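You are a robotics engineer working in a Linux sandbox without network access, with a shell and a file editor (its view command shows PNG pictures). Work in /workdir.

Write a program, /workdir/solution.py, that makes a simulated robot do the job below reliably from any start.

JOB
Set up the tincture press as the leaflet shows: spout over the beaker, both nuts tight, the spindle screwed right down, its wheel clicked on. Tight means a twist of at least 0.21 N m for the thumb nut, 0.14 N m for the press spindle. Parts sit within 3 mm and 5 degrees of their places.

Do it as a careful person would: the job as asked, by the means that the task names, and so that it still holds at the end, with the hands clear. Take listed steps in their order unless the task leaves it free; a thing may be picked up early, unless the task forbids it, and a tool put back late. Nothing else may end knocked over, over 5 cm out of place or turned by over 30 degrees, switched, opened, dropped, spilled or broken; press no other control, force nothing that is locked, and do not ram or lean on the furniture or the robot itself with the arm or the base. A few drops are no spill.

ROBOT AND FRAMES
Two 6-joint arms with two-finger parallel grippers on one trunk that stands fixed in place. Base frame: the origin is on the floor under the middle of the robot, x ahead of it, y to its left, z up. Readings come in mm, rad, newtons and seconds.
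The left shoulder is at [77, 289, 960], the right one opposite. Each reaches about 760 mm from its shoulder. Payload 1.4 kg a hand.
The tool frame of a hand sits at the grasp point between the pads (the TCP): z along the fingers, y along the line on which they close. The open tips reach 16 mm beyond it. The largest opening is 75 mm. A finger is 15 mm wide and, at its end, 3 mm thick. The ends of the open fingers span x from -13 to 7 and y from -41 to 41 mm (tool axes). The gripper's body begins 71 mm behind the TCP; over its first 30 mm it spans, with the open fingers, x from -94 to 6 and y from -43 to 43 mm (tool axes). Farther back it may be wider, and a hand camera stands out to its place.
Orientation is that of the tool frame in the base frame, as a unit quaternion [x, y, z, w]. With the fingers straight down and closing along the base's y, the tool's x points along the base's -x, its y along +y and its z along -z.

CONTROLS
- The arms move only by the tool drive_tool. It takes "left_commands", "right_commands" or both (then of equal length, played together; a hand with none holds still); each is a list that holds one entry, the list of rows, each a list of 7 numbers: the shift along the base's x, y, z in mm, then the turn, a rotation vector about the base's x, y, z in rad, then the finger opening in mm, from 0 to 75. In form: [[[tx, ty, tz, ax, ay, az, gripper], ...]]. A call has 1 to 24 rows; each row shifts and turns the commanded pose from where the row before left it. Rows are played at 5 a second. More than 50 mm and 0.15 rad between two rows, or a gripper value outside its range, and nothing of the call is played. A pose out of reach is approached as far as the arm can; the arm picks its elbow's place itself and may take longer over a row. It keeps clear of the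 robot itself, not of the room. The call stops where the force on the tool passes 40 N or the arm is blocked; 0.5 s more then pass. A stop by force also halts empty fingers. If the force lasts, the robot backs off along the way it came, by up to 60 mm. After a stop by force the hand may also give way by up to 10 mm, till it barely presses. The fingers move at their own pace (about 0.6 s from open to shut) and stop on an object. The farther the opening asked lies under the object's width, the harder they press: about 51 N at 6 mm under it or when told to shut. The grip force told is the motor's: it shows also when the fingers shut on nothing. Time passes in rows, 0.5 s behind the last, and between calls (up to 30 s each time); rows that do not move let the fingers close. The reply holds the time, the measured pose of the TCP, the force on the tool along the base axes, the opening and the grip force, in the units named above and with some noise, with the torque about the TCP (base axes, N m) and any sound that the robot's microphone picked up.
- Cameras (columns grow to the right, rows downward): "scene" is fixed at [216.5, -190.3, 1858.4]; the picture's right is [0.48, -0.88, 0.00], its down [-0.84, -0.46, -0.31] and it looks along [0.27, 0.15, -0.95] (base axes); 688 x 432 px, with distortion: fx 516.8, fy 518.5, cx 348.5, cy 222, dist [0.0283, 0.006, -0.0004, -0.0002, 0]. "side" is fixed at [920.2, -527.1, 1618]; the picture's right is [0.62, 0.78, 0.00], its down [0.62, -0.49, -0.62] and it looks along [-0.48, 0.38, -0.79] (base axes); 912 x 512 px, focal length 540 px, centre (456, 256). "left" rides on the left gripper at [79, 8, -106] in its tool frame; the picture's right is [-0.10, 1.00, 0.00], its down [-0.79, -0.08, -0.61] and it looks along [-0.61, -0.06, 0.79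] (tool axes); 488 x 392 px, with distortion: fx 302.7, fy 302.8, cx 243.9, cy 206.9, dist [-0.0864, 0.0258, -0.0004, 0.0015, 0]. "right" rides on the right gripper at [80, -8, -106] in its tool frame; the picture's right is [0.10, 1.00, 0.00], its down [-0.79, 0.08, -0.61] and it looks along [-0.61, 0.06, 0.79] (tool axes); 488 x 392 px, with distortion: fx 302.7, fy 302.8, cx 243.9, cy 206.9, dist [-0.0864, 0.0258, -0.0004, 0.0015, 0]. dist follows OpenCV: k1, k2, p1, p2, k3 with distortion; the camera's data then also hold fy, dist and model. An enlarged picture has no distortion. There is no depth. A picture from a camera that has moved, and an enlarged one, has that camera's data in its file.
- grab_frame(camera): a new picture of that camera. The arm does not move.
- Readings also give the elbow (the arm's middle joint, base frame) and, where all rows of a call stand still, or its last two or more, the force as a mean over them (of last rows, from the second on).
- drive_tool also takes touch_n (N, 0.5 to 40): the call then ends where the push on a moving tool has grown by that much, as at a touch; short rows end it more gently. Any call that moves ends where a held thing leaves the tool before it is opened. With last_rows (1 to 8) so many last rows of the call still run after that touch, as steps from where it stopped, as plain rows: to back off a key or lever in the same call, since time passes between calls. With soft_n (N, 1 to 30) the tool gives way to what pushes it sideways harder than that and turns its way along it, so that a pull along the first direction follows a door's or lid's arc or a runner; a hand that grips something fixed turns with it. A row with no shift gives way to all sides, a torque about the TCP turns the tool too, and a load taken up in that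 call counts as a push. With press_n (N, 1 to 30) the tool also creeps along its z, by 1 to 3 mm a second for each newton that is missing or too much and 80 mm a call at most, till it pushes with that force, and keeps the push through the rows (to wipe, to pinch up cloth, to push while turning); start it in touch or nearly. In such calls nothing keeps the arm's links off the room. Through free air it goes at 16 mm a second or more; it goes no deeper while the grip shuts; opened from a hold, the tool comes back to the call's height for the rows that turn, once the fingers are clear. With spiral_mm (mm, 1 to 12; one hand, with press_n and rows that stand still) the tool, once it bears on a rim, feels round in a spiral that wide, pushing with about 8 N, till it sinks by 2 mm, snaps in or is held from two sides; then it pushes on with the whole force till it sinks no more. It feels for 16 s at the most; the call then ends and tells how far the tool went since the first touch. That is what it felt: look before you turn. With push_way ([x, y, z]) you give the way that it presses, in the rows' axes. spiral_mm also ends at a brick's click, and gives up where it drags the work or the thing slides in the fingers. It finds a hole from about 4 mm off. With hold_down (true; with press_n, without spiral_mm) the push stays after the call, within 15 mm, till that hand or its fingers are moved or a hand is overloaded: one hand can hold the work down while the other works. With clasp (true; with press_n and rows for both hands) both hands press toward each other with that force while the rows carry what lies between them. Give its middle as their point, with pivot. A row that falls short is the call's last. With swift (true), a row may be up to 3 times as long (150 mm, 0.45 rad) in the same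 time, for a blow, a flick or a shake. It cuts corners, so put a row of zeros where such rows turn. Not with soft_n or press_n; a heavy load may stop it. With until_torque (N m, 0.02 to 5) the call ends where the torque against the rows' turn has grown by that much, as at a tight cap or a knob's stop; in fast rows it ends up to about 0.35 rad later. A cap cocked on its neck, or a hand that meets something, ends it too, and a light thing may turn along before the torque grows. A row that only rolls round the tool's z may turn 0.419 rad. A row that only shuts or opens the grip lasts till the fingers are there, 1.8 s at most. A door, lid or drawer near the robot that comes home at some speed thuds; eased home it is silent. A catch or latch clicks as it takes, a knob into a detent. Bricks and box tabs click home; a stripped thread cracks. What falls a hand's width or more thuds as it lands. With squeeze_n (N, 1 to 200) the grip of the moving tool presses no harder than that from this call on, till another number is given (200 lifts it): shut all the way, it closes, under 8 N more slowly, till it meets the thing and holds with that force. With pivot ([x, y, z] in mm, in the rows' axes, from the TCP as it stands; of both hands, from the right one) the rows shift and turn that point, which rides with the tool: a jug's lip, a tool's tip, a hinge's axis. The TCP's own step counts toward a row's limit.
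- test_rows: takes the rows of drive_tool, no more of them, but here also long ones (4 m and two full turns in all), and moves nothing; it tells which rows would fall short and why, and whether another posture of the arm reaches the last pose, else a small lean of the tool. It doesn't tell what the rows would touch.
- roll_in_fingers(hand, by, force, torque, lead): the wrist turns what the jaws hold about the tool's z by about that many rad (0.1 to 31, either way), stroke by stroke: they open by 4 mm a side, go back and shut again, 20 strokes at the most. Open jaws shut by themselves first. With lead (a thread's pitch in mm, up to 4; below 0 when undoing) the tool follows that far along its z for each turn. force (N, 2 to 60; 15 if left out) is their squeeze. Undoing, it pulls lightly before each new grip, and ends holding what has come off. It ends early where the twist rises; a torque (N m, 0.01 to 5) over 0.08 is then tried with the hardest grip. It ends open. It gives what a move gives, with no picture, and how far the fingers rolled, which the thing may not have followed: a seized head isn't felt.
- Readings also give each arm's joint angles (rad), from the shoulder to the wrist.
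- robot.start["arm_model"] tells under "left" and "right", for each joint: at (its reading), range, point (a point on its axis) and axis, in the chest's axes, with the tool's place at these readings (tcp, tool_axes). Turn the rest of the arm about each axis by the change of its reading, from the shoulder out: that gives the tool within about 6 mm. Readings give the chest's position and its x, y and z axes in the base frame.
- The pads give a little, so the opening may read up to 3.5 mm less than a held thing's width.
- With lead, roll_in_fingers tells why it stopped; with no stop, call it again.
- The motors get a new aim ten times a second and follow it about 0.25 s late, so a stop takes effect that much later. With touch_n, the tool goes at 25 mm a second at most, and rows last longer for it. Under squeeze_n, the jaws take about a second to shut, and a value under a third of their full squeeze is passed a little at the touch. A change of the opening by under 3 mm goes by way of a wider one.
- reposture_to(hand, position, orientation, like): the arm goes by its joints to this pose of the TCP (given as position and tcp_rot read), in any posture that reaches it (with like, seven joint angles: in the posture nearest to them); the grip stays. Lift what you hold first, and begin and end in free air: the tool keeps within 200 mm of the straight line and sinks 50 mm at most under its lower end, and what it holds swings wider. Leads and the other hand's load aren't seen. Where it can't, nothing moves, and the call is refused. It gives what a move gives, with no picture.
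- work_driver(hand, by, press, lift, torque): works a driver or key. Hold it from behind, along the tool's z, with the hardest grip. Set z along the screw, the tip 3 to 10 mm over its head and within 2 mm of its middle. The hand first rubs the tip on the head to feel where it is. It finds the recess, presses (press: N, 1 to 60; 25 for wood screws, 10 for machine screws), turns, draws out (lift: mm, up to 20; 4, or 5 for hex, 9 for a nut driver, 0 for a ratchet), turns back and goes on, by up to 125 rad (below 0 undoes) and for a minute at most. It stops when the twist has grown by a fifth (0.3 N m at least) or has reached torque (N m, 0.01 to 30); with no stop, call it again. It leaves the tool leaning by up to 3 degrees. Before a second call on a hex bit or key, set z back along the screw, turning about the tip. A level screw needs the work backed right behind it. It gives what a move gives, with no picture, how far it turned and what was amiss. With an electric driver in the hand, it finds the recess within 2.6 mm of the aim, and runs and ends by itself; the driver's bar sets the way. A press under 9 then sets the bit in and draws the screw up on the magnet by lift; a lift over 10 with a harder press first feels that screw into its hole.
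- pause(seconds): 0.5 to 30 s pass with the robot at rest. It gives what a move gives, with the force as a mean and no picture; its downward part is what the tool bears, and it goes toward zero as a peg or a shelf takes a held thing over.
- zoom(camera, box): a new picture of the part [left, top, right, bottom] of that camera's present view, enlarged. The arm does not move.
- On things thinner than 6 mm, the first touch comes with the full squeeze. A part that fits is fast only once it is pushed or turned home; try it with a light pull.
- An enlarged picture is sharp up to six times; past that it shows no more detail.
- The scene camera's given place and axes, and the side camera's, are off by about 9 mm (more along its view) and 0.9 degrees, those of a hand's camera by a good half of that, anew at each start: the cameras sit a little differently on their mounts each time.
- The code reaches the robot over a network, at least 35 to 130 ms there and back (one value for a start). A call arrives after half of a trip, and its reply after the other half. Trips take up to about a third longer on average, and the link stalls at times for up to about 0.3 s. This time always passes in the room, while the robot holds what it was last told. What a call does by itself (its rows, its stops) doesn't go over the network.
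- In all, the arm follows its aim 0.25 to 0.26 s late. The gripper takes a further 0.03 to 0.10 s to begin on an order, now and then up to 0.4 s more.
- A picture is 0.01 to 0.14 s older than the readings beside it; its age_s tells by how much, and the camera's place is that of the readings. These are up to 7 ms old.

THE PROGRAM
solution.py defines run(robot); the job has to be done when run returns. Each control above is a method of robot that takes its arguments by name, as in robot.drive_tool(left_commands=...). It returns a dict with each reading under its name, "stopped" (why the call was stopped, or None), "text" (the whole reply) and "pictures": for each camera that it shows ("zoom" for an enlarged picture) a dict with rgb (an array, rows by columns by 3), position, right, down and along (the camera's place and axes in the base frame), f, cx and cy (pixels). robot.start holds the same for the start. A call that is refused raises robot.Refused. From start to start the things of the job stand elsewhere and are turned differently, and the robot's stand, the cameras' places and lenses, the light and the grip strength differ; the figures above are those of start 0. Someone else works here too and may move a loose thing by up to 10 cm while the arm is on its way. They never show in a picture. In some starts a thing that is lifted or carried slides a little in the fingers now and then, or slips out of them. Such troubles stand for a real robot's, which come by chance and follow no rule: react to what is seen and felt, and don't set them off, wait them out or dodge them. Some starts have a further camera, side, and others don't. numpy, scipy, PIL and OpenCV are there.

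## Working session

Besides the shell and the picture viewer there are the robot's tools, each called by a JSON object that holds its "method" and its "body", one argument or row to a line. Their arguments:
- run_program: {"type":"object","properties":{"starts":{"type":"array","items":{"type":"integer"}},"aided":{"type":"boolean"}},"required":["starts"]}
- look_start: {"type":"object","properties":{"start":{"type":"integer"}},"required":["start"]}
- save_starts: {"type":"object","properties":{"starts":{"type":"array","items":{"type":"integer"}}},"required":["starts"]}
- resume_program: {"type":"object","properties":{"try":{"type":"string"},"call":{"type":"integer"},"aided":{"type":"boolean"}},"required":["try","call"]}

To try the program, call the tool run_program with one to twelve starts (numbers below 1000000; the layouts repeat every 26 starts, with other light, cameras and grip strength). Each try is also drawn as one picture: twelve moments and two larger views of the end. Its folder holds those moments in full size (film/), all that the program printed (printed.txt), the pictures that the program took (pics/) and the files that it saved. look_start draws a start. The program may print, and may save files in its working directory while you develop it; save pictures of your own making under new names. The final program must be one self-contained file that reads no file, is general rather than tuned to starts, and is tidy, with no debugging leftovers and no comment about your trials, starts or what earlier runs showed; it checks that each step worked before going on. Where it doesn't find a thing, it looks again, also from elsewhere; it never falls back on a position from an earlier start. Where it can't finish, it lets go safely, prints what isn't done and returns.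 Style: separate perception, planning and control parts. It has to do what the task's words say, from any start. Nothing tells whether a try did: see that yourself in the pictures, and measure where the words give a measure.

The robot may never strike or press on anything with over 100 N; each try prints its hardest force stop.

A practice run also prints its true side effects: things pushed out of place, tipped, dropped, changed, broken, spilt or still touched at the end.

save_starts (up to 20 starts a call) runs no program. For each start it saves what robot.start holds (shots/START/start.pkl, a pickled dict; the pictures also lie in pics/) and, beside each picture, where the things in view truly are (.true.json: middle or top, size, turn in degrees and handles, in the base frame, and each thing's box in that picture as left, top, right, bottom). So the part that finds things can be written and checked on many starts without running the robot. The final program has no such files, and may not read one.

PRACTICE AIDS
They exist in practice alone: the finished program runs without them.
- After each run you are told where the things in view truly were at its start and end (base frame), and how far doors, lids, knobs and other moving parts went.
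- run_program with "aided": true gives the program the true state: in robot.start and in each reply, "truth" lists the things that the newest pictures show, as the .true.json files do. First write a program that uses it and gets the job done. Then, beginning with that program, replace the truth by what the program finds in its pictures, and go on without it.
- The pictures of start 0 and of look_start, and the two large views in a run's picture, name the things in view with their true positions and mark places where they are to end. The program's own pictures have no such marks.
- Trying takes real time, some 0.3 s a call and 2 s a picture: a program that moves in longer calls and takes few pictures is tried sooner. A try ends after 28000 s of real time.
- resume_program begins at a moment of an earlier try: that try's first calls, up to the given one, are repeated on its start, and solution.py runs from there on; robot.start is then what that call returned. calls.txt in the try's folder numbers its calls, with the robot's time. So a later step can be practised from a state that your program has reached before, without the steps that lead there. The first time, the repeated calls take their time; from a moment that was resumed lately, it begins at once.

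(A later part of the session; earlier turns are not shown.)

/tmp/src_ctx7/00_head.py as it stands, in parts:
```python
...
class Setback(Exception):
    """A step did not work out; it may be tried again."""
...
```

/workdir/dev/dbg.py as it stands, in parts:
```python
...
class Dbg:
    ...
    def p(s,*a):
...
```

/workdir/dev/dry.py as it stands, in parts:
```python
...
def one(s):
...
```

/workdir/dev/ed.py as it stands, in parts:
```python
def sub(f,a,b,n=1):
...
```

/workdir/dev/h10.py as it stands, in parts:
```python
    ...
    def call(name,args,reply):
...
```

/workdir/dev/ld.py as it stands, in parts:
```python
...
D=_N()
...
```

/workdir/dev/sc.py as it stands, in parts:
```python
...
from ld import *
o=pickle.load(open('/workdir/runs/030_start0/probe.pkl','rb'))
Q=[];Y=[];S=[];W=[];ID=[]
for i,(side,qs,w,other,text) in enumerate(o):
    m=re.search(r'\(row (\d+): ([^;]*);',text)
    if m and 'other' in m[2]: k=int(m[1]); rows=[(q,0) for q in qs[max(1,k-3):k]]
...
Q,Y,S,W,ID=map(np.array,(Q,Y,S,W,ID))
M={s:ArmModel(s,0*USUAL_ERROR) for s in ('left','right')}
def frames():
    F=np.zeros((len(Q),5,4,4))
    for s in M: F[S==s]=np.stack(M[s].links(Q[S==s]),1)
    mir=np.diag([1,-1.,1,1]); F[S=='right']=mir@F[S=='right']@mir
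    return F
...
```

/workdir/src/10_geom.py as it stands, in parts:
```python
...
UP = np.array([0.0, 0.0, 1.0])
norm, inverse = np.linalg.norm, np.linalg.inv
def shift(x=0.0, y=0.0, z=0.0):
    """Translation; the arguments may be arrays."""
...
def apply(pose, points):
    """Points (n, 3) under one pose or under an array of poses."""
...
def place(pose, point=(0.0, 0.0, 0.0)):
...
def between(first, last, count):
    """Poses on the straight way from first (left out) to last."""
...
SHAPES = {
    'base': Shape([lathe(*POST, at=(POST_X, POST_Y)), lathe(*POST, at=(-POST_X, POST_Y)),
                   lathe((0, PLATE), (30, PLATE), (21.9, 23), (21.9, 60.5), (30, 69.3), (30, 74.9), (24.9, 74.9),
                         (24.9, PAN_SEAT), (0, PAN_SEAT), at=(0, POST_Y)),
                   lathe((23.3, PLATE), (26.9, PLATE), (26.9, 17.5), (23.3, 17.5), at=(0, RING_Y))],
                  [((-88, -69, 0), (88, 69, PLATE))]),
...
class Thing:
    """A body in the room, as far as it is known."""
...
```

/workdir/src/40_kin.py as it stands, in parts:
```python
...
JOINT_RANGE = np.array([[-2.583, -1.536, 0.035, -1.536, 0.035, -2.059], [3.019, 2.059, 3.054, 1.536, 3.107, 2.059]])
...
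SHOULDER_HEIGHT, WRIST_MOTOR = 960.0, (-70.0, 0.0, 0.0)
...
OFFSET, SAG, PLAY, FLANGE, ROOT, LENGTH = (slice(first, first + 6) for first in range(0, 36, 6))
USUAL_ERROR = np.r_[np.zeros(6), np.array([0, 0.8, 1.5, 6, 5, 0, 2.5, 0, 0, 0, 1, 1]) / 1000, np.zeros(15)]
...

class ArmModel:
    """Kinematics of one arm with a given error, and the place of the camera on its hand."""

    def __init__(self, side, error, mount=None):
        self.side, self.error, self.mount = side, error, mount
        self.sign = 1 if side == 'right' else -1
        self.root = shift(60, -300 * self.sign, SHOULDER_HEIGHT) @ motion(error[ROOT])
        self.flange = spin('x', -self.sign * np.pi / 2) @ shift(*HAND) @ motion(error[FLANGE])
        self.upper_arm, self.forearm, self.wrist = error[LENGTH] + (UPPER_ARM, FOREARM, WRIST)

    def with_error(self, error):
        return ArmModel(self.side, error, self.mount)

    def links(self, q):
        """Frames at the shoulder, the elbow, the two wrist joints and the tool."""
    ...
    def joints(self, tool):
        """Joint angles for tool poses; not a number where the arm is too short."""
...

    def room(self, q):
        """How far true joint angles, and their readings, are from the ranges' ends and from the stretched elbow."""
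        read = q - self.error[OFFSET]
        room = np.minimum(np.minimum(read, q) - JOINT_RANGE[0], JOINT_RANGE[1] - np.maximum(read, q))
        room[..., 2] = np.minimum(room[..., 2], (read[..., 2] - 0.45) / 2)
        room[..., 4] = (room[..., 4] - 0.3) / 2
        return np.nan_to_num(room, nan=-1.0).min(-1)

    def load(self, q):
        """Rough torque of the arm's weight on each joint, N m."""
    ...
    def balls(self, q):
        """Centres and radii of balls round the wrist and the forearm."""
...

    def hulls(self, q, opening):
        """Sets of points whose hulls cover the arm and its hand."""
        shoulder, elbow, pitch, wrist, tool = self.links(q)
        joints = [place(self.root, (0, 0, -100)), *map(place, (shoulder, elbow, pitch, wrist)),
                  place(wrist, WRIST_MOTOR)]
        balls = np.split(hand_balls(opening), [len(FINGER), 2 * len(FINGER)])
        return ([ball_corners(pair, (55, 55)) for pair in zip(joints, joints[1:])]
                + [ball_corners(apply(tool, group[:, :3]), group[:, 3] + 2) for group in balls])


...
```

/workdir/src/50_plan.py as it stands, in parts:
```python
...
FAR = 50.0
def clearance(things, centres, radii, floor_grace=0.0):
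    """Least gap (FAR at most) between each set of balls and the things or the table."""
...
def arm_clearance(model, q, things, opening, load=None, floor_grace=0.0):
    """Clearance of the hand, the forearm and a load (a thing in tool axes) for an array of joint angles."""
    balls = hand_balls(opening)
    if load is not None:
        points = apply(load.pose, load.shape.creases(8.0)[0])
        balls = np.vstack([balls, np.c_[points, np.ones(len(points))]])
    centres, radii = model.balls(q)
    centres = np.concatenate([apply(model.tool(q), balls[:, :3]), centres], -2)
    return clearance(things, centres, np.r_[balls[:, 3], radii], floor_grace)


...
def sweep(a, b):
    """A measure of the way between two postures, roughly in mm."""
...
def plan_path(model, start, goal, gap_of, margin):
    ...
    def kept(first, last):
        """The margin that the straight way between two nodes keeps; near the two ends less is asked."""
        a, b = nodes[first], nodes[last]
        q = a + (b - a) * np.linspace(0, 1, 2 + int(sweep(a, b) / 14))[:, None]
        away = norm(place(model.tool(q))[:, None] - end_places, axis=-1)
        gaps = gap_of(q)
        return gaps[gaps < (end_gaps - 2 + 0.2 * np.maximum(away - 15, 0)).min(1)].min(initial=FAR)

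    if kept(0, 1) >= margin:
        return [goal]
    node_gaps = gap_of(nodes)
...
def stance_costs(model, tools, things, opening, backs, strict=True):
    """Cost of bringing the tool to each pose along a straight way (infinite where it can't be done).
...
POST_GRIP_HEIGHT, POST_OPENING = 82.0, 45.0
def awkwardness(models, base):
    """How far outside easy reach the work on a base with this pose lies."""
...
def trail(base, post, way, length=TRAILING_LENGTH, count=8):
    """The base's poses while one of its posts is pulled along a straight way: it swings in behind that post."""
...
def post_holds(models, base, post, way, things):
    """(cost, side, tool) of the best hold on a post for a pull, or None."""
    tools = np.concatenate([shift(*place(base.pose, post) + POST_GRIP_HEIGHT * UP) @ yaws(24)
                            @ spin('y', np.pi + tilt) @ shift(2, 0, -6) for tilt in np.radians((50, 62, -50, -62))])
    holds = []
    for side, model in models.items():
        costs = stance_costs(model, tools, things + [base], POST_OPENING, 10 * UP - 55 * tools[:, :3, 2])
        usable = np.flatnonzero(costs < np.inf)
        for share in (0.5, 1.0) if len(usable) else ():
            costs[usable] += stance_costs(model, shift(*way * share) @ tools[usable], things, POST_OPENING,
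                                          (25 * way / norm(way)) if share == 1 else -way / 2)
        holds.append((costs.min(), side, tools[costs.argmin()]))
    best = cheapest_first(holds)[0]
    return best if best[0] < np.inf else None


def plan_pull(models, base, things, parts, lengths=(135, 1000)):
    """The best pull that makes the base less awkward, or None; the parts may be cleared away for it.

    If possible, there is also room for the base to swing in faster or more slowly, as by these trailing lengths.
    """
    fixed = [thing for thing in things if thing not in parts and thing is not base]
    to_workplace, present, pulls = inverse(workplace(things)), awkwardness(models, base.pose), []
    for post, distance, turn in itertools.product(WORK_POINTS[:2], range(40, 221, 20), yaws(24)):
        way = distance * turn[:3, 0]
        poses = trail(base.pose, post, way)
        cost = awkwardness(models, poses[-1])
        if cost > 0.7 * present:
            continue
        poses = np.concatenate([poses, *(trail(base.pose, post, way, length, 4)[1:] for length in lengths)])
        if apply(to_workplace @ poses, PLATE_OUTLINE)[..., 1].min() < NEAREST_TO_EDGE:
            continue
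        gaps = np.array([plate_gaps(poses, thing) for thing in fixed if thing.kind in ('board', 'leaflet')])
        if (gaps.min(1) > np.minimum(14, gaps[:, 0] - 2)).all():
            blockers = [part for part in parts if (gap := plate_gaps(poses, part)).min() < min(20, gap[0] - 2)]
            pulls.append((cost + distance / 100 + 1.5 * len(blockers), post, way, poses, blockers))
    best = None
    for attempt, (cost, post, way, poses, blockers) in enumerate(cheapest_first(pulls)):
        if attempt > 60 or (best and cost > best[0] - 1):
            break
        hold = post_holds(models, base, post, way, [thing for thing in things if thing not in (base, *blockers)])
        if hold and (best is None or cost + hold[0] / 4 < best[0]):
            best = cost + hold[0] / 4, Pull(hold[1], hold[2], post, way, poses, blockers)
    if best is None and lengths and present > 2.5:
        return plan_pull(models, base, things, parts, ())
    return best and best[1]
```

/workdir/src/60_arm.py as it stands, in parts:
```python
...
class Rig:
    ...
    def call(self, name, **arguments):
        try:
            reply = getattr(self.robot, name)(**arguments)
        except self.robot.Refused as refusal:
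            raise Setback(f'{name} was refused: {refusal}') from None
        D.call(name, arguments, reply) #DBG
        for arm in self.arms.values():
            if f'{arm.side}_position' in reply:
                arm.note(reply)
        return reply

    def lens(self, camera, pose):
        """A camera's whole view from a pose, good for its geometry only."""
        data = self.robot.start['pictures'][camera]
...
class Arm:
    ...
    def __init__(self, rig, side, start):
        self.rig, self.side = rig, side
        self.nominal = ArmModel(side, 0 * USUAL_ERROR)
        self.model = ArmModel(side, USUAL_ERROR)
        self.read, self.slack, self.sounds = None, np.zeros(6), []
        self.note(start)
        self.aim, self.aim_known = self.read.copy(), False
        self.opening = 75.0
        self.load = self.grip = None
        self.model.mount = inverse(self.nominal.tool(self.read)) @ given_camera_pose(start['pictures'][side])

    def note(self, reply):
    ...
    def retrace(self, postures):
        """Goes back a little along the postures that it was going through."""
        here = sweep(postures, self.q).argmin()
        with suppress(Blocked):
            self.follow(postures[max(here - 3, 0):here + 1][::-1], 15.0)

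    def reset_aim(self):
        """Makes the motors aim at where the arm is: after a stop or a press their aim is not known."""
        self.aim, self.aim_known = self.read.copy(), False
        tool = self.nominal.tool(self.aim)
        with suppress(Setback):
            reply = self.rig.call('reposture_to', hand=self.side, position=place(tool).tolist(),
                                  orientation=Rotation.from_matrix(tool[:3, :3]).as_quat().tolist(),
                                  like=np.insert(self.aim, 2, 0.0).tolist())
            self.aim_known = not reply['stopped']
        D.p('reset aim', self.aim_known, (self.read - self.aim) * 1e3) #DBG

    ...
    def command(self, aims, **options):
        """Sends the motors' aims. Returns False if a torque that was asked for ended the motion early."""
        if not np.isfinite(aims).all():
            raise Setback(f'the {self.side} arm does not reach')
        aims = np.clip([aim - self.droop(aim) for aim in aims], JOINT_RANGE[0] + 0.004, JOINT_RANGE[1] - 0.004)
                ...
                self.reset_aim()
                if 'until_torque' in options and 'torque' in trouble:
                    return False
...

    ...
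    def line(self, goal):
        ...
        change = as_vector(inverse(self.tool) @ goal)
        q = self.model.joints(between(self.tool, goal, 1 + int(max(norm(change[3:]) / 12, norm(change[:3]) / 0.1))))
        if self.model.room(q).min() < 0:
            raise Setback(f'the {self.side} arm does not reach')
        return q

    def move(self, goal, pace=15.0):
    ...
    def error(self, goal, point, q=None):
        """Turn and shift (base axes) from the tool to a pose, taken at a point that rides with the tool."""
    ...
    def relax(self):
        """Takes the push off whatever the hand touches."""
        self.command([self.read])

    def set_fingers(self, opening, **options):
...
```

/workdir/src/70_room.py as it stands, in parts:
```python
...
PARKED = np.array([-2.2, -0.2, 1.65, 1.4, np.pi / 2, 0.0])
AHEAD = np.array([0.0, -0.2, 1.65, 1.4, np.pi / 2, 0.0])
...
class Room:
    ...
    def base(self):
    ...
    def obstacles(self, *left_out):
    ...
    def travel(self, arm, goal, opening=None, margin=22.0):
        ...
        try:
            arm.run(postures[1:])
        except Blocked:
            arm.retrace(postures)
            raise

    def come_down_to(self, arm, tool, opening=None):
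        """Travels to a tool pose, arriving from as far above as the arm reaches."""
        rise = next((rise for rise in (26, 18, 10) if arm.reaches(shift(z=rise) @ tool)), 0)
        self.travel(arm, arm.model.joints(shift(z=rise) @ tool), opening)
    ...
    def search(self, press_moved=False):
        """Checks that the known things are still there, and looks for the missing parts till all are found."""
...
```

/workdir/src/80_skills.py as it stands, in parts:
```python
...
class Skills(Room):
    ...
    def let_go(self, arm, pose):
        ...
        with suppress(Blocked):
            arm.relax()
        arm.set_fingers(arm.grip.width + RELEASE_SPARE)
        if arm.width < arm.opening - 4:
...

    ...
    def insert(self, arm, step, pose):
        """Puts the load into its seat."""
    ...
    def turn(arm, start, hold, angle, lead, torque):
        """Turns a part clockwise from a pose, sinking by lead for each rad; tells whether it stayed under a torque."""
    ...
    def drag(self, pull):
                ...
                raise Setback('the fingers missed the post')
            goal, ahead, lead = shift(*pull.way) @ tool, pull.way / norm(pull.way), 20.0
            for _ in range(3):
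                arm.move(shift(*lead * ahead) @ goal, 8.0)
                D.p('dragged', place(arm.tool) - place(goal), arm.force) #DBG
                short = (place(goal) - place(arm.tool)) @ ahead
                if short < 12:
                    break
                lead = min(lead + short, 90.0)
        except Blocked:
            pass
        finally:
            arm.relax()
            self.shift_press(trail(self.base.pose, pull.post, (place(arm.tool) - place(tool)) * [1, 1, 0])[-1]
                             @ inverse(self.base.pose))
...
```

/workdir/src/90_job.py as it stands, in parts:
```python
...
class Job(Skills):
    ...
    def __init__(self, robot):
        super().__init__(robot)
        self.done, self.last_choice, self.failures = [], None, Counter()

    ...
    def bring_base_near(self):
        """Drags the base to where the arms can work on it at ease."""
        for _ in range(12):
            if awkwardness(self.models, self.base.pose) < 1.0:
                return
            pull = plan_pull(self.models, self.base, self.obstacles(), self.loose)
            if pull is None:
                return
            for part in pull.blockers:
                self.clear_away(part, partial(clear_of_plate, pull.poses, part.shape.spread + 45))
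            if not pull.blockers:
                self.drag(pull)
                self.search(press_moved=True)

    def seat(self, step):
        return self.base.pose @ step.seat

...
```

```bash
cd /workdir; cp -r src /tmp/src_ctx9; cat dev/ed.py; cat dev/judge.py | head -40; python3 dev/judge.py 'runs/028*'; grep -h -A6 "^.\{0,12\}drag " runs/028_start{0,11,5,13}/*.txt 2>/dev/null | grep -i "drag\|TROUBLE" | cut -c1-220 | head -50; ls runs/028_start0 | head
```

```text
def sub(f,a,b,n=1):
    s=open(f).read(); assert s.count(a)>=1,(f,a); assert n!=1 or s.count(a)==1,(f,a,s.count(a)); open(f,'w').write(s.replace(a,b))
h='src/00_head.py'; g='src/10_geom.py'; p='src/50_plan.py'; v='src/20_vision.py'; sv='src/30_survey.py'; k='src/40_kin.py'; ar='src/60_arm.py'; ro='src/70_room.py'; sk='src/80_skills.py'; jb='src/90_job.py'
# offsets of the parts from their places, by the last truth seen: judge.py 'runs/028*'
from ld import *
exec(open('/workdir/dev/hcommon.py').read().split('def from_truth')[0])
def offsets(truths):
    base=[t for t in truths if t['name']=='press base'][-1]; B=on_table(*base['centre'][:2],np.radians(base['yaw'])); out={}
    for t in truths:
        k=KIND.get(t['name'])
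        if k in RESTS:
            p=shift(*t['centre'][:2],t['foot_top_z'][0])@spin('z',np.radians(t['yaw']))@shift(y=12.3*(k=='pan')); l=inverse(B)@p
            s=min((s for s in STEPS if s.kind==k),key=lambda s:norm(place(l)-place(s.seat))); d=place(l)-place(s.seat)
            if norm(d)<25: out[s.name]=(k,d,np.degrees(heading(l)),t['tilt'])
    return out
if __name__=='__main__':
  for r in sorted(glob.glob(sys.argv[1])):
    if not os.path.exists(r+'/pics.pkl'): continue
    T=[t for d in pics(r) for t in d['truth'] or []]
    if not T: continue
    o=offsets(T); print(r[5:],' '.join('%s %.1f%s'%(k[:4],norm(d[:2]),('/z%.0f'%d[2] if abs(d[2])>1.5 else '')+('/y%.0f'%y if k=='pan' else '')+('/t%d'%t if t>1 else '')) for k,d,y,t in (o[s.name] for s in STEPS if s.name in o)))
028_start0 beak 0.5 stra 4.0 pan 0.3/y-1
028_start1 beak 1.2 stra 1.0 pan 0.9/y1 bask 1.1 pouc 2.2 ram 2.2 slee 1.1 slee 0.6 bar 0.2 nut 1.1 nut 0.6
028_start10 beak 1.6 stra 1.2 pan 1.2/y1 bask 2.7 pouc 2.5 ram 1.8 slee 0.5 slee 0.5 bar 0.5 nut 0.5
028_start11 beak 1.1 stra 1.1 pan 0.7/y-0 bask 1.5 pouc 2.4 ram 1.5 slee 0.4 slee 0.4 bar 0.7 nut 0.6 nut 0.4 spin 0.7 whee 0.7
028_start12 beak 0.8 stra 2.2 pan 0.6/y0 bask 0.2 pouc 1.1 ram 0.2 slee 0.4 slee 0.1 bar 0.2 nut 0.4 nut 1.0 spin 0.2 whee 0.2
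028_start13 beak 1.0 stra 1.9 pan 1.1/y2 bask 1.7 pouc 1.7 ram 3.0 slee 0.5 slee 0.6/t180 bar 0.8 nut 0.5 nut 1.3 spin 0.8 whee 0.8
028_start5 beak 1.3 stra 4.8 pan 1.3/y3 bask 0.8 pouc 2.0 ram 1.1 slee 1.0 slee 1.2 bar 1.1 nut 1.0 nut 0.7 spin 1.1 whee 1.1
028_start8 beak 1.3 stra 1.3 pan 0.9/y-0 bask 1.3 pouc 1.3 ram 2.1 slee 0.9 slee 0.6 bar 0.9 nut 0.7 nut 0.6 spin 0.9 whee 0.9
calls.txt
ck_1003.pkl
ck_1028.pkl
ck_1053.pkl
ck_1078.pkl
ck_1104.pkl
ck_1127.pkl
ck_1147.pkl
ck_336.pkl
ck_414.pkl
```

```bash
cd /workdir; cat dev/lg.sh; for s in 0 11 5 13 1 10 12 8; do echo == $s; grep -h -A8 " drag " runs/028_start$s/log.txt 2>/dev/null | grep -i "drag\|TROUBLE\|post width" | cut -c1-200 | head -24; done
```

```text
#!/bin/bash
# compact log: settle lines folded.  lg.sh RUN FROMCALL TOCALL [width]
f=/workdir/runs/$1/log.txt
awk -v a=${2:-0} -v b=${3:-999999} '{ if (substr($0,1,1)=="[") n=substr($1,2)+0; if (n<a||n>b) next; if ($0 ~ /settle/) { s = s " " $NF } else { if (s!="") print "      settle" s; s=""; print } } END { if (s!="") print "      settle" s }' $f | sed -E 's/ +/ /g; s/\[ /[/g; s/ r[0-9]+\]/]/; s/ \]/]/g' | cut -c1-${4:-200}
== 0
[78 t217 r1261] drag right [-193.2   51.8    0. ] from [542.9 -10.3 740. ] -81.41 to [414.4  52.8 740. ] -28.17
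[83 t232 r1284] post width 17.90
[85 t240 r1298] TROUBLE stopped in row 19 (right hand): the held thing left the tool; the commanded pose is now the measured one
[113 t322 r1473] drag right [-115.9   31.1    0. ] from [477.5   6.6 740. ] -41.11 to [385.7  54.7 740. ] -17.88
[117 t338 r1489] post width 17.50
[118 t343 r1498] dragged [ 44.9 -37.3   1.3] [18.  -1.7 -5.5]
[119 t345 r1501] TROUBLE stopped in row 8 (right hand): the held thing left the tool; the commanded pose is now the measured one
[148 t427 r1661] drag right [-69.3  40.    0. ] from [444.4  17.8 740. ] -20.50 to [380.  63. 740.] -15.00
[152 t444 r1675] post width 17.70
[153 t448 r1680] dragged [ 37.  -26.8  -1.4] [15.7 -3.3 -5.9]
[154 t453 r1688] dragged [ 20.4 -24.5  -1.9] [ 12.2 -16.5   1.5]
[155 t458 r1695] TROUBLE right hand out of reach, approached as far as the arm can: row 19 (row 19: the arm would meet the robot's body; short by 3.0 mm and 0.017 rad)
[183 t538 r1829] drag right [-28.3  28.3   0. ] from [394.8  21.4 740. ] -29.62 to [368.4  51.1 740. ] -27.72
[187 t553 r1843] post width 17.80
[188 t556 r1846] dragged [ 23.6 -23.4  -0.8] [  2.4 -17.9   7.4]
[189 t560 r1850] dragged [ 19.5 -16.4  -0.3] [  4.1 -22.2   8.1]
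[190 t564 r1856] dragged [ 13.6 -10.3   0.2] [  0.2 -30.   12.9]
[216 t643 r1988] drag right [ 0. 40.  0.] from [371.9  17.3 740. ] -42.84 to [366.9  55.5 740. ] -46.96
[221 t660 r2007] post width 18.00
[222 t663 r2011] dragged [ 15.1 -17.4  -0.1] [ -8.3 -21.6  12.4]
[223 t665 r2016] dragged [22.  -4.5 -0.8] [ -8.6 -20.8  10.5]
[267 t780 r2218] drag right [  -0. -120.    0.] from [372.3  28.3 740. ] -46.50 to [394.1 -61.6 740. ] -75.83
[271 t790 r2230] post width 17.80
[272 t796 r2239] TROUBLE stops so far: 1, the hardest at 40 N | stopped in row 24 (right hand): the held thing left the tool; the commanded pose is now the measured one
== 11
[82 t214 r1262] drag left [-86.6 -50.    0. ] from [468.8 -43.7 740. ] -98.44 to [ 401.  -102.7  740. ] -82.14
[87 t225 r1277] post width 17.50
[88 t230 r1285] dragged [36.1 62.9  1.2] [10.6 16.9 -1.1]
[90 t237 r1295] dragged [-16.4  37.2  -0.7] [ 1.5 26.   7.3]
[119 t332 r1475] drag left [-10.4 -38.6   0. ] from [413.3 -60.2 740. ] -61.38 to [408.3 -98.4 740. ] -57.24
[124 t343 r1486] post width 17.70
[125 t346 r1490] TROUBLE stops so far: 1, the hardest at 40 N | stopped in row 12 (left hand): the force on the tool passed its limit at 40 N (the readings are from after the stop); the commanded pose
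[155 t442 r1676] drag left [-10.4 -38.6   0. ] from [413.7 -60.4 740. ] -61.58 to [408.5 -98.5 740. ] -57.48
[160 t453 r1687] post width 17.80
[161 t456 r1691] dragged [11.  32.4 -3.6] [-15.4  27.2  16.3]
[162 t459 r1695] TROUBLE stops so far: 2, the hardest at 40 N | stopped in row 13 (left hand): the force on the tool passed its limit at 40 N (the readings are from after the stop); the commanded pose
[192 t554 r1848] drag left [-10.4 -38.6   0. ] from [414.  -60.5 740. ] -61.84 to [408.8 -98.7 740. ] -57.79
[197 t564 r1858] post width 17.80
[198 t567 r1863] TROUBLE stops so far: 3, the hardest at 40 N | stopped in row 12 (left hand): the force on the tool passed its limit at 40 N (the readings are from after the stop); the commanded pose
[228 t660 r1996] drag left [-10.4 -38.6   0. ] from [414.5 -61.1 740. ] -62.07 to [409.3 -99.4 740. ] -58.07
[233 t671 r2009] post width 17.80
[234 t674 r2014] dragged [11.7 31.6 -4.1] [-11.1  23.7  16. ]
[235 t677 r2019] TROUBLE stops so far: 4, the hardest at 40 N | stopped in row 15 (left hand): the force on the tool passed its limit at 40 N (the readings are from after the stop); the commanded pose
[282 t799 r2236] drag left [-77.3 -20.7   0. ] from [417.2 -63.7 740. ] -63.82 to [369.5 -77.6 740. ] -39.92
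[286 t812 r2251] post width 17.90
[287 t816 r2257] dragged [13.3 21.6 -0.6] [14.9  3.7 -9.2]
[288 t819 r2262] dragged [-3.9 18.4 -0.6] [12.4  7.4 -4. ]
== 5
[101 t243 r1297] drag right [-103.9  -60.     0. ] from [588.4 -69.1 740. ] -146.51 to [ 498.1 -139.8  740. ] -160.11
[106 t254 r1310] post width 18.00
[107 t259 r1320] dragged [-11.7   2.7   1.9] [ 16.    8.7 -14. ]
[136 t343 r1503] drag right [ -0. -60.   0.] from [ 485.7 -132.3  740. ] -155.38 to [ 489.5 -169.9  740. ] -173.20
[141 t364 r1522] post width 17.80
[142 t367 r1527] TROUBLE the right wrist leant on something, up to 7 N
[144 t369 r1529] TROUBLE the right wrist leant on something, up to 6 N
[194 t506 r1762] drag right [-28.3  28.3   0. ] from [ 496.  -155.2  740. ] -171.91 to [ 474.5 -140.   740. ] 176.56
[198 t515 r1772] post width 17.80
[199 t518 r1776] dragged [-3.6 -8.  -2.4] [ 13.2  -4.5 -11.3]
[203 t525 r1788] TROUBLE right hand out of reach, approached as far as the arm can: row 10 (row 10: the arm would meet the robot's body; short by 32.0 mm and 0.105 rad)
== 13
[74 t216 r1212] drag left [-84.9 -84.9   0. ] from [470.8  28.9 740. ] 175.52 to [419.1 -25.7 740. ] 139.92
[79 t228 r1228] post width 17.90
[80 t233 r1237] TROUBLE the left wrist leant on something, up to 18 N
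[82 t235 r1240] TROUBLE the left wrist leant on something, up to 9 N
[110 t338 r1443] drag left [-42.4 -42.4   0. ] from [448.1   8.3 740. ] 162.07 to [423.7 -20.1 740. ] 144.15
[115 t351 r1456] post width 18.10
[116 t354 r1461] TROUBLE the left wrist leant on something, up to 12 N
[118 t356 r1464] TROUBLE the left wrist leant on something, up to 7 N
[129 t369 r1544] drag left [-42.4 -42.4   0. ] from [448.1   8.3 740. ] 162.07 to [423.7 -20.1 740. ] 144.15
[134 t406 r1572] post width 17.80
[135 t409 r1577] TROUBLE the left wrist leant on something, up to 12 N
[137 t411 r1579] TROUBLE the left wrist leant on something, up to 7 N
[148 t424 r1665] drag left [-42.4 -42.4   0. ] from [448.1   8.3 740. ] 162.07 to [423.7 -20.1 740. ] 144.15
[153 t460 r1692] post width 17.80
[154 t464 r1696] TROUBLE the left wrist leant on something, up to 13 N
[156 t466 r1698] TROUBLE the left wrist leant on something, up to 7 N
[181 t547 r1841] drag right [-42.4 -42.4   0. ] from [442.8   4.1 740. ] 159.27 to [418.9 -25.3 740. ] 141.46
[185 t568 r1863] post width 17.40
[186 t571 r1869] dragged [ -1.8 -15.2   2.8] [13.2  5.1 -9.8]
== 1
== 10
== 12
== 8
[75 t157 r1271] drag right [-42.4  42.4   0. ] from [405.5  34.6 740. ] -35.46 to [367.7  79.9 740. ] -31.16
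[80 t201 r1308] post width 17.90
[81 t204 r1313] dragged [ 37.9 -35.8  -1.7] [  0.7 -22.4   8.6]
[82 t209 r1321] dragged [ 26.7 -21.3  -0.7] [ -0.6 -28.7   9.8]
[83 t215 r1329] dragged [ 20.4 -16.6  -1.9] [  1.9 -28.6  11.9]
[113 t296 r1509] drag right [-28.3  28.3   0. ] from [381.1  32.6 740. ] -48.82 to [350.6  55.1 740. ] -44.02
[117 t318 r1527] post width 17.70
[118 t321 r1530] dragged [ 21.  -25.5  -0.9] [12.8 -5.2 -4. ]
[119 t325 r1535] dragged [ 16.2 -22.4   2.1] [  9.1 -16.5   2.7]
[120 t329 r1540] dragged [-0.2 -0.1  6.1] [  8.9 -14.3   1.9]
```

```bash
cd /workdir; cat > /tmp/e1.py <<'EOF'
exec(open('/workdir/dev/ed.py').read())
# 1: the other arm's aim
sub(ar,'''            if f'{arm.side}_position' in reply:
                arm.note(reply)
        return reply
''','''            if f'{arm.side}_position' in reply:
                arm.note(reply)
            if name == 'reposture_to':
                arm.forget_aim()
        return reply
''')
sub(ar,'''        self.aim, self.aim_known = self.read.copy(), False
        self.opening = 75.0
''','''        self.forget_aim()
        self.opening = 75.0
''')
sub(ar,'''    def reset_aim(self):
        """Makes the motors aim at where the arm is: after a stop or a press their aim is not known."""
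        self.aim, self.aim_known = self.read.copy(), False
        tool = self.nominal.tool(self.aim)
        with suppress(Setback):
            reply = self.rig.call('reposture_to', hand=self.side, position=place(tool).tolist(),
                                  orientation=Rotation.from_matrix(tool[:3, :3]).as_quat().tolist(),
                                  like=np.insert(self.aim, 2, 0.0).tolist())
            self.aim_known = not reply['stopped']
''','''    def forget_aim(self):
        self.aim, self.aim_known = self.read.copy(), False

    def reset_aim(self):
        """Makes the motors aim at where the arm is: a stop, a press or a new posture upsets both arms' aims."""
        for arm in self.rig.arms.values():
            arm.forget_aim()
        aim, tool = self.aim, self.nominal.tool(self.aim)
        with suppress(Setback):
            reply = self.rig.call('reposture_to', hand=self.side, position=place(tool).tolist(),
                                  orientation=Rotation.from_matrix(tool[:3, :3]).as_quat().tolist(),
                                  like=np.insert(aim, 2, 0.0).tolist())
            self.aim, self.aim_known = aim, not reply['stopped']
''')
sub(ar,'''            if name == 'reposture_to':
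                arm.forget_aim()
''','')
sub(ro,'''        except Blocked:
            arm.retrace(postures)
            raise
''','''        except Blocked:
            arm.model.barred.append(postures[min(sweep(postures, arm.q).argmin() + 1, len(postures) - 1)])
            arm.retrace(postures)
            raise
        if not arm.aim_known:
            arm.reset_aim()
''')
# 2: the robot's own body
sub(k,'''class ArmModel:
    """Kinematics of one arm with a given error, and the place of the camera on its hand."""

    def __init__(self, side, error, mount=None):
        self.side, self.error, self.mount = side, error, mount
''','''# Balls (x, y, z, radius) in tool axes that the robot keeps away from its own body.
GUARDED = np.array([(x, y, z, r) for y in (-36, 36) for x, z, r in
                    ((-2, 10, 6), (-25, -15, 10), (-5, -55, 14), (-80, -65, 16), (-44, -80, 16))]
                   + [(-44, 0, -120, 26), (20, 0, -122, 8), (55, 0, -122, 8), (85, 0, -120, 12), (-44, 0, -185, 40)])


def rod_distance(points, a, b):
    """Distances of sets of points from the straight pieces between a and b."""
    a, way = np.asarray(a)[..., None, :], np.subtract(b, a)[..., None, :]
    along = np.clip(((points - a) * way).sum(-1) / (way * way).sum(-1), 0, 1)
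    return norm(points - a - along[..., None] * way, axis=-1)


class ArmModel:
    """Kinematics of one arm with a given error, the place of the camera on its hand, and postures it was stopped in."""

    def __init__(self, side, error, mount=None, barred=()):
        self.side, self.error, self.mount, self.barred = side, error, mount, list(barred)
''')
sub(k,"return ArmModel(self.side, error, self.mount)","return ArmModel(self.side, error, self.mount, self.barred)")
sub(k,'''    def hulls(self, q, opening):''','''    def body_gap(self, q):
        """How much nearer the hand and the forearm may come to the robot's body before the robot stops them."""
        frames = self.links(q - self.error[OFFSET])
        shoulder, elbow, pitch, wrist = (place(frame) for frame in frames[:4])
        centres = np.stack([place(frames[3], WRIST_MOTOR), wrist, pitch, (elbow + pitch) / 2], -2)
        centres = np.concatenate([apply(frames[4], GUARDED[:, :3]), centres], -2)
        radii, (low, high), y = np.r_[GUARDED[:, 3], [36] * 4], SHAPES['trunk'].boxes[0], -300 * self.sign
        beyond = np.maximum(centres - high, low - centres)
        gaps = np.min([norm(np.maximum(beyond, 0), axis=-1) + np.minimum(beyond.max(-1), 0) - 20,
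                       rod_distance(centres, (-60, 0, 860), (-60, 0, 1800)) - 63,
                       rod_distance(centres, (60, y, 860), (60, y, 960)) - 75,
                       rod_distance(centres, (60, -y, 860), (60, -y, 1220)) - 85], 0) - radii
        return np.minimum(gaps.min(-1), (rod_distance(centres, shoulder, elbow) - 65 - radii)[..., :-1].min(-1))

    def hulls(self, q, opening):''')
sub(p,'''    """Clearance of the hand, the forearm and a load (a thing in tool axes) for an array of joint angles."""''',
'''    """Clearance of the hand, the forearm and a load (a thing in tool axes) for an array of joint angles.

    The robot's own body is known exactly, so a small gap to it counts as a large one.
    """''')
sub(p,'''    return clearance(things, centres, np.r_[balls[:, 3], radii], floor_grace)
''','''    return np.minimum(clearance(things, centres, np.r_[balls[:, 3], radii], floor_grace), 20 + 4 * model.body_gap(q))
''')
sub(p,'''        gaps = gap_of(q)
        return gaps[''','''        gaps = gap_of(q)
        for posture in model.barred[-4:]:
            if sweep(ends, posture).min() > 60:
                gaps = np.minimum(gaps, sweep(q, posture) / 2 - 10)
        return gaps[''')
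# 3: the ends of the ranges
sub(k,'''    def room(self, q):''','''    def nearest_joints(self, tool):
        """Joint angles within the ranges for tool poses; where a range ends, the place counts more than the turn."""
        limits, aim = JOINT_RANGE + [[0.01], [-0.01]] + self.error[OFFSET], tool
        for _ in range(4):
            q = np.clip(self.joints(aim), *limits)
            aim = shift(*np.moveaxis(place(tool) - place(self.tool(q)), -1, 0)) @ aim
        return q

    def room(self, q):''')
sub(ar,'''        q = self.model.joints(between(self.tool, goal, 1 + int(max(norm(change[3:]) / 12, norm(change[:3]) / 0.1))))
        if self.model.room(q).min() < 0:
            raise Setback(f'the {self.side} arm does not reach')
        return q
''','''        tools = between(self.tool, goal, 1 + int(max(norm(change[3:]) / 12, norm(change[:3]) / 0.1)))
        if self.model.room(self.model.joints(tools)).min() < -0.1:
            raise Setback(f'the {self.side} arm does not reach')
        return self.model.nearest_joints(tools)
''')
# 6
sub(ar,"if 'until_torque' in options and 'torque' in trouble:","if 'until_torque' in options and ('torque' in trouble or 'left the tool' in trouble):")
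EOF
python3 /tmp/e1.py; grep -n "aim_known\|reset_aim" src/*.py; cat dev/ld.py | head -20; cat dev/dry.py
```

```text
src/60_arm.py:126:        self.aim, self.aim_known = self.read.copy(), False
src/60_arm.py:128:    def reset_aim(self):
src/60_arm.py:137:            self.aim, self.aim_known = aim, not reply['stopped']
src/60_arm.py:138:        D.p('reset aim', self.aim_known, (self.read - self.aim) * 1e3) #DBG
src/60_arm.py:164:                self.reset_aim()
src/60_arm.py:177:            self.reset_aim()
src/60_arm.py:215:        self.reset_aim()
src/60_arm.py:271:            self.reset_aim()
src/70_room.py:62:        if not arm.aim_known:
src/70_room.py:63:            arm.reset_aim()
src/70_room.py:71:        if not arm.aim_known:
src/70_room.py:72:            arm.reset_aim()
import glob,pickle,sys,os,time,json
sys.path.insert(0,'/workdir/dev')
NODBG=1
exec(''.join(open(f).read() for f in sorted(glob.glob('/workdir/src/*.py'))))
from mont import mont
np.set_printoptions(suppress=True,linewidth=200,precision=2)
class _N:
    def __getattr__(s,k): return lambda *a,**k:None
D=_N()
def rundir(r):
    return r if os.path.isdir(str(r)) else '/workdir/runs/%s'%r if os.path.isdir('/workdir/runs/%s'%r) else sorted(glob.glob('/workdir/runs/%s*'%r))[-1]
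def pics(r):
    out=[]
    with open(rundir(r)+'/pics.pkl','rb') as f:
        while True:
            try: d=pickle.load(f)
            except EOFError: return out
            out.append(d)
def P(d): return Picture(cv2.imdecode(d['jpg'],1),d['focal'],d['centre'],d['pose'],d['mount'],d['opening'])
def TH(l): return [Thing(k,p) for k,p in l]
exec(open('/workdir/dev/sv.py').read())
def layout(s):
    T=layout_truth(s) if s!=10 else layout_truth(s)+[dict(name='basket parts board',centre=[0,0,0],yaw=0,tilt=0)]; th=from_truth(T); tl=[t for t in T if KIND.get(t['name'])]
    parts=[x for x in th if x.kind in RESTS]
    if s==10: th=[x for x in th if x.kind!='board']; tl=[t for t in tl if KIND[t['name']]!='board']; th+=fixed(10); tl+=[dict(tilt=0)]*len(fixed(10))
    for x,t in zip(th,tl):
        if x.kind=='leaflet': x.pose=x.pose@spin('z',np.pi*(x.pose[:3,1]@place(x.pose)<0))
        if x.kind=='board': x.pose=x.pose@spin('z',np.pi*(x.pose[:3,1]@place(x.pose)<0))
    for x,t in zip(th,tl):
        if x.kind in RESTS and t['tilt']>60: x.pose=shift(*t['centre'][:2],t['foot_top_z'][0])@resting_poses(x.kind,np.pi/2,spin('z',np.radians([LY])))[0]; x.pose=rest(x,[y for y in th if y.kind=='board'],False)
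        elif x.kind in RESTS and t['tilt']>3: x.pose=rest(x,[y for y in th if y.kind=='board'])
    return th,parts
LY=40
def one(s):
    t0=time.time(); th,parts=layout(s); base=[x for x in th if x.kind=='base'][0]; txt=f'{s}: n={len(parts)} '
    models={k:ArmModel(k,USUAL_ERROR) for k in ('left','right')}
    obst=lambda *o:[x for x in th if x not in o]+[TRUNK]
    def put(part,way): part.pose=way.end; part.pose=rest(part,th)
    txt+='awk %.1f '%awkwardness(models,base.pose)
    for _ in range(3):
      if awkwardness(models,base.pose)>1.0:
        pull=plan_pull(models,base,obst(),parts)
        if not pull: txt+='NOPULL '; break
        txt+='pull %s %s tilt%d blk %s '%(pull.side,pull.way[:2].round(),np.degrees(np.pi-lean(pull.tool)),[b.kind for b in pull.blockers])
        for b in pull.blockers:
            fin=cheapest_first((g.cost+tilt_cost(g.tools[0]),k,g) for k in models for g in grips(b.kind))
            ghosts=lambda spots:np.min([norm(np.maximum(abs(apply(inverse(p),spots)[:,:2])-[88,69],0),axis=1) for p in pull.poses],0)>b.shape.spread+45
            way=plan_regrasp(models,b,fin,obst(b),ghosts)
            if way: put(b,way)
            else: txt+='NOCLEAR '
        base.pose=pull.poses[8]; txt+='-> %.1f (%ds) '%(awkwardness(models,base.pose),time.time()-t0)
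    for st in STEPS:
        c=[p for p in parts if p.kind==st.kind]
        if not c: txt+='|?'+st.kind; th.append(Thing(st.kind,base.pose@st.seat)); continue
        part=c[0]; parts.remove(part); seat=base.pose@st.seat; txt+='|'+st.kind[:4]
        for _ in range(5):
            fin=finishing_grips(models,st,seat,obst(part))
            if not fin: txt+=' NOFIN'; break
            if not upright(part):
                way=plan_righting(models,part,obst(part)); txt+=' right'
                if not way: txt+=' NONE'; break
                txt+='%d'%np.degrees(lean(way.end)); put(part,way); continue
            d=cheapest_pick(models,part,fin,obst(part))
            if d:
                txt+=' %s%d c%d'%(d[1][0],np.degrees(np.arctan2(-d[2].grip.tools[0,0,2],-d[2].grip.tools[0,2,2])).round(),d[0])
                if st.torque: txt+=' s%d'%np.degrees(put_at(models[d[1]],st,seat,d[2].grip.tools[0],d[2].grip.width,obst(part))[2])
                break
            way=plan_regrasp(models,part,fin,obst(part)); txt+=' re'
            if not way: txt+=' NONE'; pickle.dump(([(x.kind,x.pose) for x in obst(part)],part.kind,part.pose,seat,STEPS.index(st)),open(f'/tmp/none{s}{part.kind}.pkl','wb')); break
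            put(part,way)
        part.pose=seat
    print(txt,'%ds'%(time.time()-t0),flush=True)
if __name__=='__main__': pmap(one,range(16) if len(sys.argv)<2 else eval(sys.argv[1]))
```

```bash
cd /workdir; cat > /tmp/e2.py <<'EOF'
exec(open('/workdir/dev/ed.py').read())
sub(p,'''        usable = np.flatnonzero(costs < np.inf)
        for share in (0.5, 1.0) if len(usable) else ():
            costs[usable] += stance_costs(model, shift(*way * share) @ tools[usable], things, POST_OPENING,
                                          (25 * way / norm(way)) if share == 1 else -way / 2)
        holds.append((costs.min(), side, tools[costs.argmin()]))
''','''        for share, lead in ((0.5, -way / 2), (1.0, 25 * way / norm(way))):
            usable = np.flatnonzero(costs < np.inf)
            dragged = shift(*way * share) @ tools[usable]
            bases = [Thing('base', trail(base.pose, post, way * share, length)[-1]) for length in (120, 400)]
            if len(usable):
                gaps = arm_clearance(model, model.joints(dragged), bases, POST_OPENING + 20, floor_grace=FAR)
                costs[usable] += np.where(gaps > 8, stance_costs(model, dragged, things, POST_OPENING, lead), np.inf)
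        outward = (place(base.pose, post) - place(model.root)) * [1, 1, 0]
        pushing = 8 * (1 + outward @ way / norm(outward) / norm(way))
        holds.append((costs.min() + pushing, side, tools[costs.argmin()]))
''')
sub(p,'''def plan_pull(models, base, things, parts, lengths=(135, 1000)):
    """The best pull that makes the base less awkward, or None; the parts may be cleared away for it.
''','''def plan_pull(models, base, things, parts, failed, lengths=(135, 1000)):
    """The best pull that makes the base less awkward and is unlike the failed ones, or None; parts may be in its way.
''')
sub(p,'''        if cost > 0.7 * present:
            continue
''','''        if cost > 0.7 * present or any(post @ pull.post > 0 and turn[:3, 0] @ pull.way > 0.8 * norm(pull.way)
                                       for pull in failed):
            continue
''')
sub(p,"return plan_pull(models, base, things, parts, ())","return plan_pull(models, base, things, parts, failed, ())")
sub(jb,'''        for _ in range(12):
            if awkwardness(self.models, self.base.pose) < 1.0:
                return
            pull = plan_pull(self.models, self.base, self.obstacles(), self.loose)
            if pull is None:
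                return
''','''        for _ in range(12):
            before = awkwardness(self.models, self.base.pose)
            if before < 1.0 + 0.5 * len(self.failed_pulls):
                return
            pull = plan_pull(self.models, self.base, self.obstacles(), self.loose, self.failed_pulls)
            if pull is None:
                return
''')
sub(jb,'''                self.search(press_moved=True)
''','''                self.search(press_moved=True)
                if awkwardness(self.models, self.base.pose) > 0.85 * before:
                    self.failed_pulls.append(pull)
''')
sub(jb,"self.done, self.last_choice, self.failures = [], None, Counter()","self.done, self.last_choice, self.failures, self.failed_pulls = [], None, Counter(), []")
sub(sk,'''            goal, ahead, lead = shift(*pull.way) @ tool, pull.way / norm(pull.way), 20.0
            for _ in range(3):
                arm.move(shift(*lead * ahead) @ goal, 8.0)
                D.p('dragged', place(arm.tool) - place(goal), arm.force) #DBG
                short = (place(goal) - place(arm.tool)) @ ahead
                if short < 12:
                    break
                lead = min(lead + short, 90.0)
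        except Blocked:
            pass
        finally:
            arm.relax()
''','''            goal, lead = shift(*pull.way) @ tool, 20 * pull.way / norm(pull.way) + 7 * UP
            for _ in range(4):
                arm.move(shift(*lead) @ goal, 8.0)
                D.p('dragged', place(arm.tool) - place(goal), arm.force, lead) #DBG
                short = (place(goal) - place(arm.tool)) * [1, 1, 0]
                if short @ pull.way < 12 * norm(pull.way):
                    break
                lead += short * min(0.8, 30 / norm(short)) + np.clip(arm.force[2] + 6, -4, 8) * UP
        except Blocked:
            pass
        finally:
            arm.relax()
''')
sub(ar,'''        self.command([self.read])
''','''        with suppress(Blocked):
            self.command([self.read])
''')
sub(sk,'''        with suppress(Blocked):
            arm.relax()
        arm.set_fingers(arm.grip''','''        arm.relax()
        arm.set_fingers(arm.grip''')
EOF
python3 /tmp/e2.py; sed -i 's/pull=plan_pull(models,base,obst(),parts)/pull=plan_pull(models,base,obst(),parts,[])/' dev/dry.py; cat > /tmp/t.py <<'EOF'
import sys; sys.path.insert(0,'/workdir/dev')
from ld import *
for s in ('left','right'):
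    m=ArmModel(s,USUAL_ERROR); print(m.body_gap(PARKED),m.body_gap(AHEAD),m.body_gap(np.linspace(PARKED,AHEAD,12)))
o=pickle.load(open('/workdir/runs/030_start0/probe.pkl','rb'))
exec(open('/workdir/dev/sc.py').read().split('def frames')[0].split('from ld import *')[1].replace('re.search','__import__("re").search'))
g=np.zeros(len(Q))
for s in M: g[S==s]=M[s].body_gap(Q[S==s])
print(np.percentile(g[Y==1],[50,90,97,99,100]),np.percentile(g[Y==0],[1,10,50]))
EOF
python3 /tmp/t.py; export OMP_NUM_THREADS=1; time python3 dev/dry.py
```

```text
54.523107894637434 54.523107894637405 [54.52 54.52 54.52 54.52 54.52 54.52 54.52 54.52 54.52 54.52 54.52 54.52]
54.523107894637434 54.523107894637405 [54.52 54.52 54.52 54.52 54.52 54.52 54.52 54.52 54.52 54.52 54.52 54.52]
[-21.4   -9.14  -1.11   2.44  11.6 ] [-25.    -8.16  30.45]
1: n=13 awk 0.0 |beak l12 c3|stra l0 c6|pan l0 c4|bask l0 c2|pouc l-30 c11|ram l0 c4|slee r-15 c5|slee r-30 c5|bar r-15 c7|nut r-15 c11 s180|nut r-30 c16 s112|spin r-30 c10 s135|whee r34 c6 7s
2: n=13 awk 23.2 pull left [-140.    0.] tilt62 blk ['ram'] -> 0.7 (6s) |beak l24 c4|stra r0 c7|pan l-29 c8|bask l-30 c4|pouc re r0 c5|ram r0 c4|slee r-15 c5|slee r-30 c5|bar r-15 c9|nut r-15 c12 s149|nut r-15 c11 s180|spin re r-30 c11 s142|whee r-15 c5 14s
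0: n=13 awk 76.2 pull left [-193.   52.] tilt62 blk ['basket', 'pouch'] -> 3.8 (8s) pull left [-39.  10.] tilt62 blk [] -> 0.3 (12s) |beak l0 c2|stra l12 c7|pan l0 c7|bask l0 c2|pouc l0 c4|ram l0 c4|slee r-30 c6|slee l-15 c5|bar re l-15 c8|nut re l-15 c12 s149|nut r-30 c16 s119|spin r-30 c15 s90|whee r-30 c6 25s
3: n=13 awk 6.1 pull left [-20.  35.] tilt62 blk [] -> 0.7 (3s) |beak r-30 c4|stra l0 c7|pan re l0 c6|bask l0 c2|pouc l0 c5|ram l-30 c7|slee l12 c5|slee re r-15 c5|bar r-30 c10|nut l-15 c11 s180|nut r-15 c11 s172|spin r-30 c12 s119|whee r34 c6 14s
4: n=13 awk 6.2 pull right [-28. -28.] tilt49 blk [] -> 1.8 (2s) NOPULL |beak l-30 c4|stra l12 c7|pan re l0 c6|bask l-30 c4|pouc re r-15 c6|ram l-30 c6|slee re r-15 c5|slee re l-30 c5|bar re r24 c8|nut r-15 c11 s172|nut r-15 c13 s135|spin r-30 c10 s142|whee r-15 c11 14s
6: n=13 awk 0.9 |beak l-15 c3|stra l12 c7|pan re l0 c6|bask l0 c2|pouc l0 c5|ram l0 c4|slee l12 c5|slee l-30 c5|bar re l-15 c8|nut l-15 c11 s180|nut l-30 c13 s149|spin re l-30 c10 s149|whee re l-15 c5 10s
5: n=13 awk 79.1 pull right [-104.  -60.] tilt62 blk ['strainer', 'bar'] -> 8.8 (6s) pull left [-42.  42.] tilt62 blk [] -> 2.5 (11s) NOPULL |beak r0 c2|stra l-30 c8|pan re l0 c8|bask re r-15 c3|pouc re r0 c5|ram re r0 c5|slee r-15 c5|slee re r-30 c5|bar r-15 c8|nut r0 c9 s180|nut r-30 c14 s135|spin r-30 c12 s142|whee r-15 c5 26s
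7: n=13 awk 61.2 pull left [-200.    0.] tilt62 blk ['strainer'] -> 2.7 (4s) pull right [-40.   0.] tilt62 blk [] -> 0.0 (9s) |beak l-30 c6|stra r0 c6|pan r-30 c10|bask l-30 c4|pouc l-30 c7|ram r0 c4|slee r-15 c5|slee r-15 c5|bar r-15 c8|nut r-15 c11 s172|nut r0 c9 s180|spin re r-15 c10 s142|whee r24 c5 14s
8: n=13 awk 6.9 pull left [-58.  16.] tilt62 blk [] -> 0.2 (10s) |beak l0 c2|stra l0 c6|pan l-30 c9|bask l0 c2|pouc l0 c4|ram l12 c5|slee l-15 c5|slee r-30 c5|bar re l-30 c8|nut l-30 c13 s157|nut l-30 c12 s180|spin r-30 c11 s127|whee r34 c6 18s
9: n=13 awk 14.9 pull right [-42. -42.] tilt62 blk ['beaker'] -> 1.7 (9s) pull left [-35.  20.] tilt49 blk ['sleeve'] -> 0.5 (15s) |beak r0 c2|stra r-30 c8|pan l0 c6|bask l-30 c5|pouc l24 c6|ram r0 c4|slee r24 c5|slee r12 c4|bar r-15 c8|nut r-30 c14 s149|nut r0 c9 s180|spin r-30 c9 s157|whee r24 c5 21s
10: n=13 awk 0.0 |beak l12 c2|stra l0 c7|pan l0 c6|bask l0 c2|pouc l0 c4|ram l0 c4|slee re l0 c5|slee re l-15 c5|bar l-30 c10|nut l0 c9 s180|nut right10 l-15 c11 s180|spin re l0 c7 s180|whee l-30 c6 8s
12: n=13 awk 0.9 |beak l24 c4|stra l0 c6|pan l0 c17|bask l0 c2|pouc l0 c4|ram l0 c4|slee l-30 c5|slee r-30 c5|bar re l-15 c7|nut re l-15 c14 s127|nut r-30 c17 s97|spin re l-15 c9 s157|whee r-30 c7 8s
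11: n=13 awk 21.5 pull left [-87. -50.] tilt62 blk ['strainer'] -> 0.6 (6s) |beak l12 c3|stra r0 c6|pan re r0 c4|bask l45 c7|pouc l-30 c7|ram l-30 c6|slee r-15 c5|slee r-15 c5|bar re r12 c8|nut r-15 c11 s180|nut r-15 c12 s149|spin r-30 c10 s149|whee r-15 c5 20s
14: n=13 awk 0.9 |beak l12 c3|stra l0 c7|pan re l0 c4|bask l0 c2|pouc l0 c5|ram l0 c5|slee r12 c5|slee r-30 c9|bar r-15 c9|nut r0 c9 s180|nut r-30 c15 s135|spin r-30 c10 s142|whee r-15 c5 9s
13: n=13 awk 32.7 pull right [-121.   70.] tilt62 blk ['basket', 'ram'] -> 0.0 (12s) |beak l12 c3|stra l0 c6|pan l0 c12|bask l0 c2|pouc l0 c4|ram l0 c4|slee r-15 c5|slee right0 r-30 c5|bar l-30 c9|nut l0 c9 s180|nut l-30 c13 s165|spin r-30 c12 s119|whee r-30 c7 23s
15: n=13 awk 3.1 NOPULL |beak l-15 c3|stra l-30 c8|pan l0 c6|bask l-15 c3|pouc l12 c5|ram l0 c5|slee r-30 c5|slee r-30 c5|bar re l12 c7|nut l-30 c15 s127|nut r0 c9 s180|spin r-30 c10 s149|whee r-15 c5 17s
real	2m16.443s
user	4m11.718s
sys	0m0.556s
```

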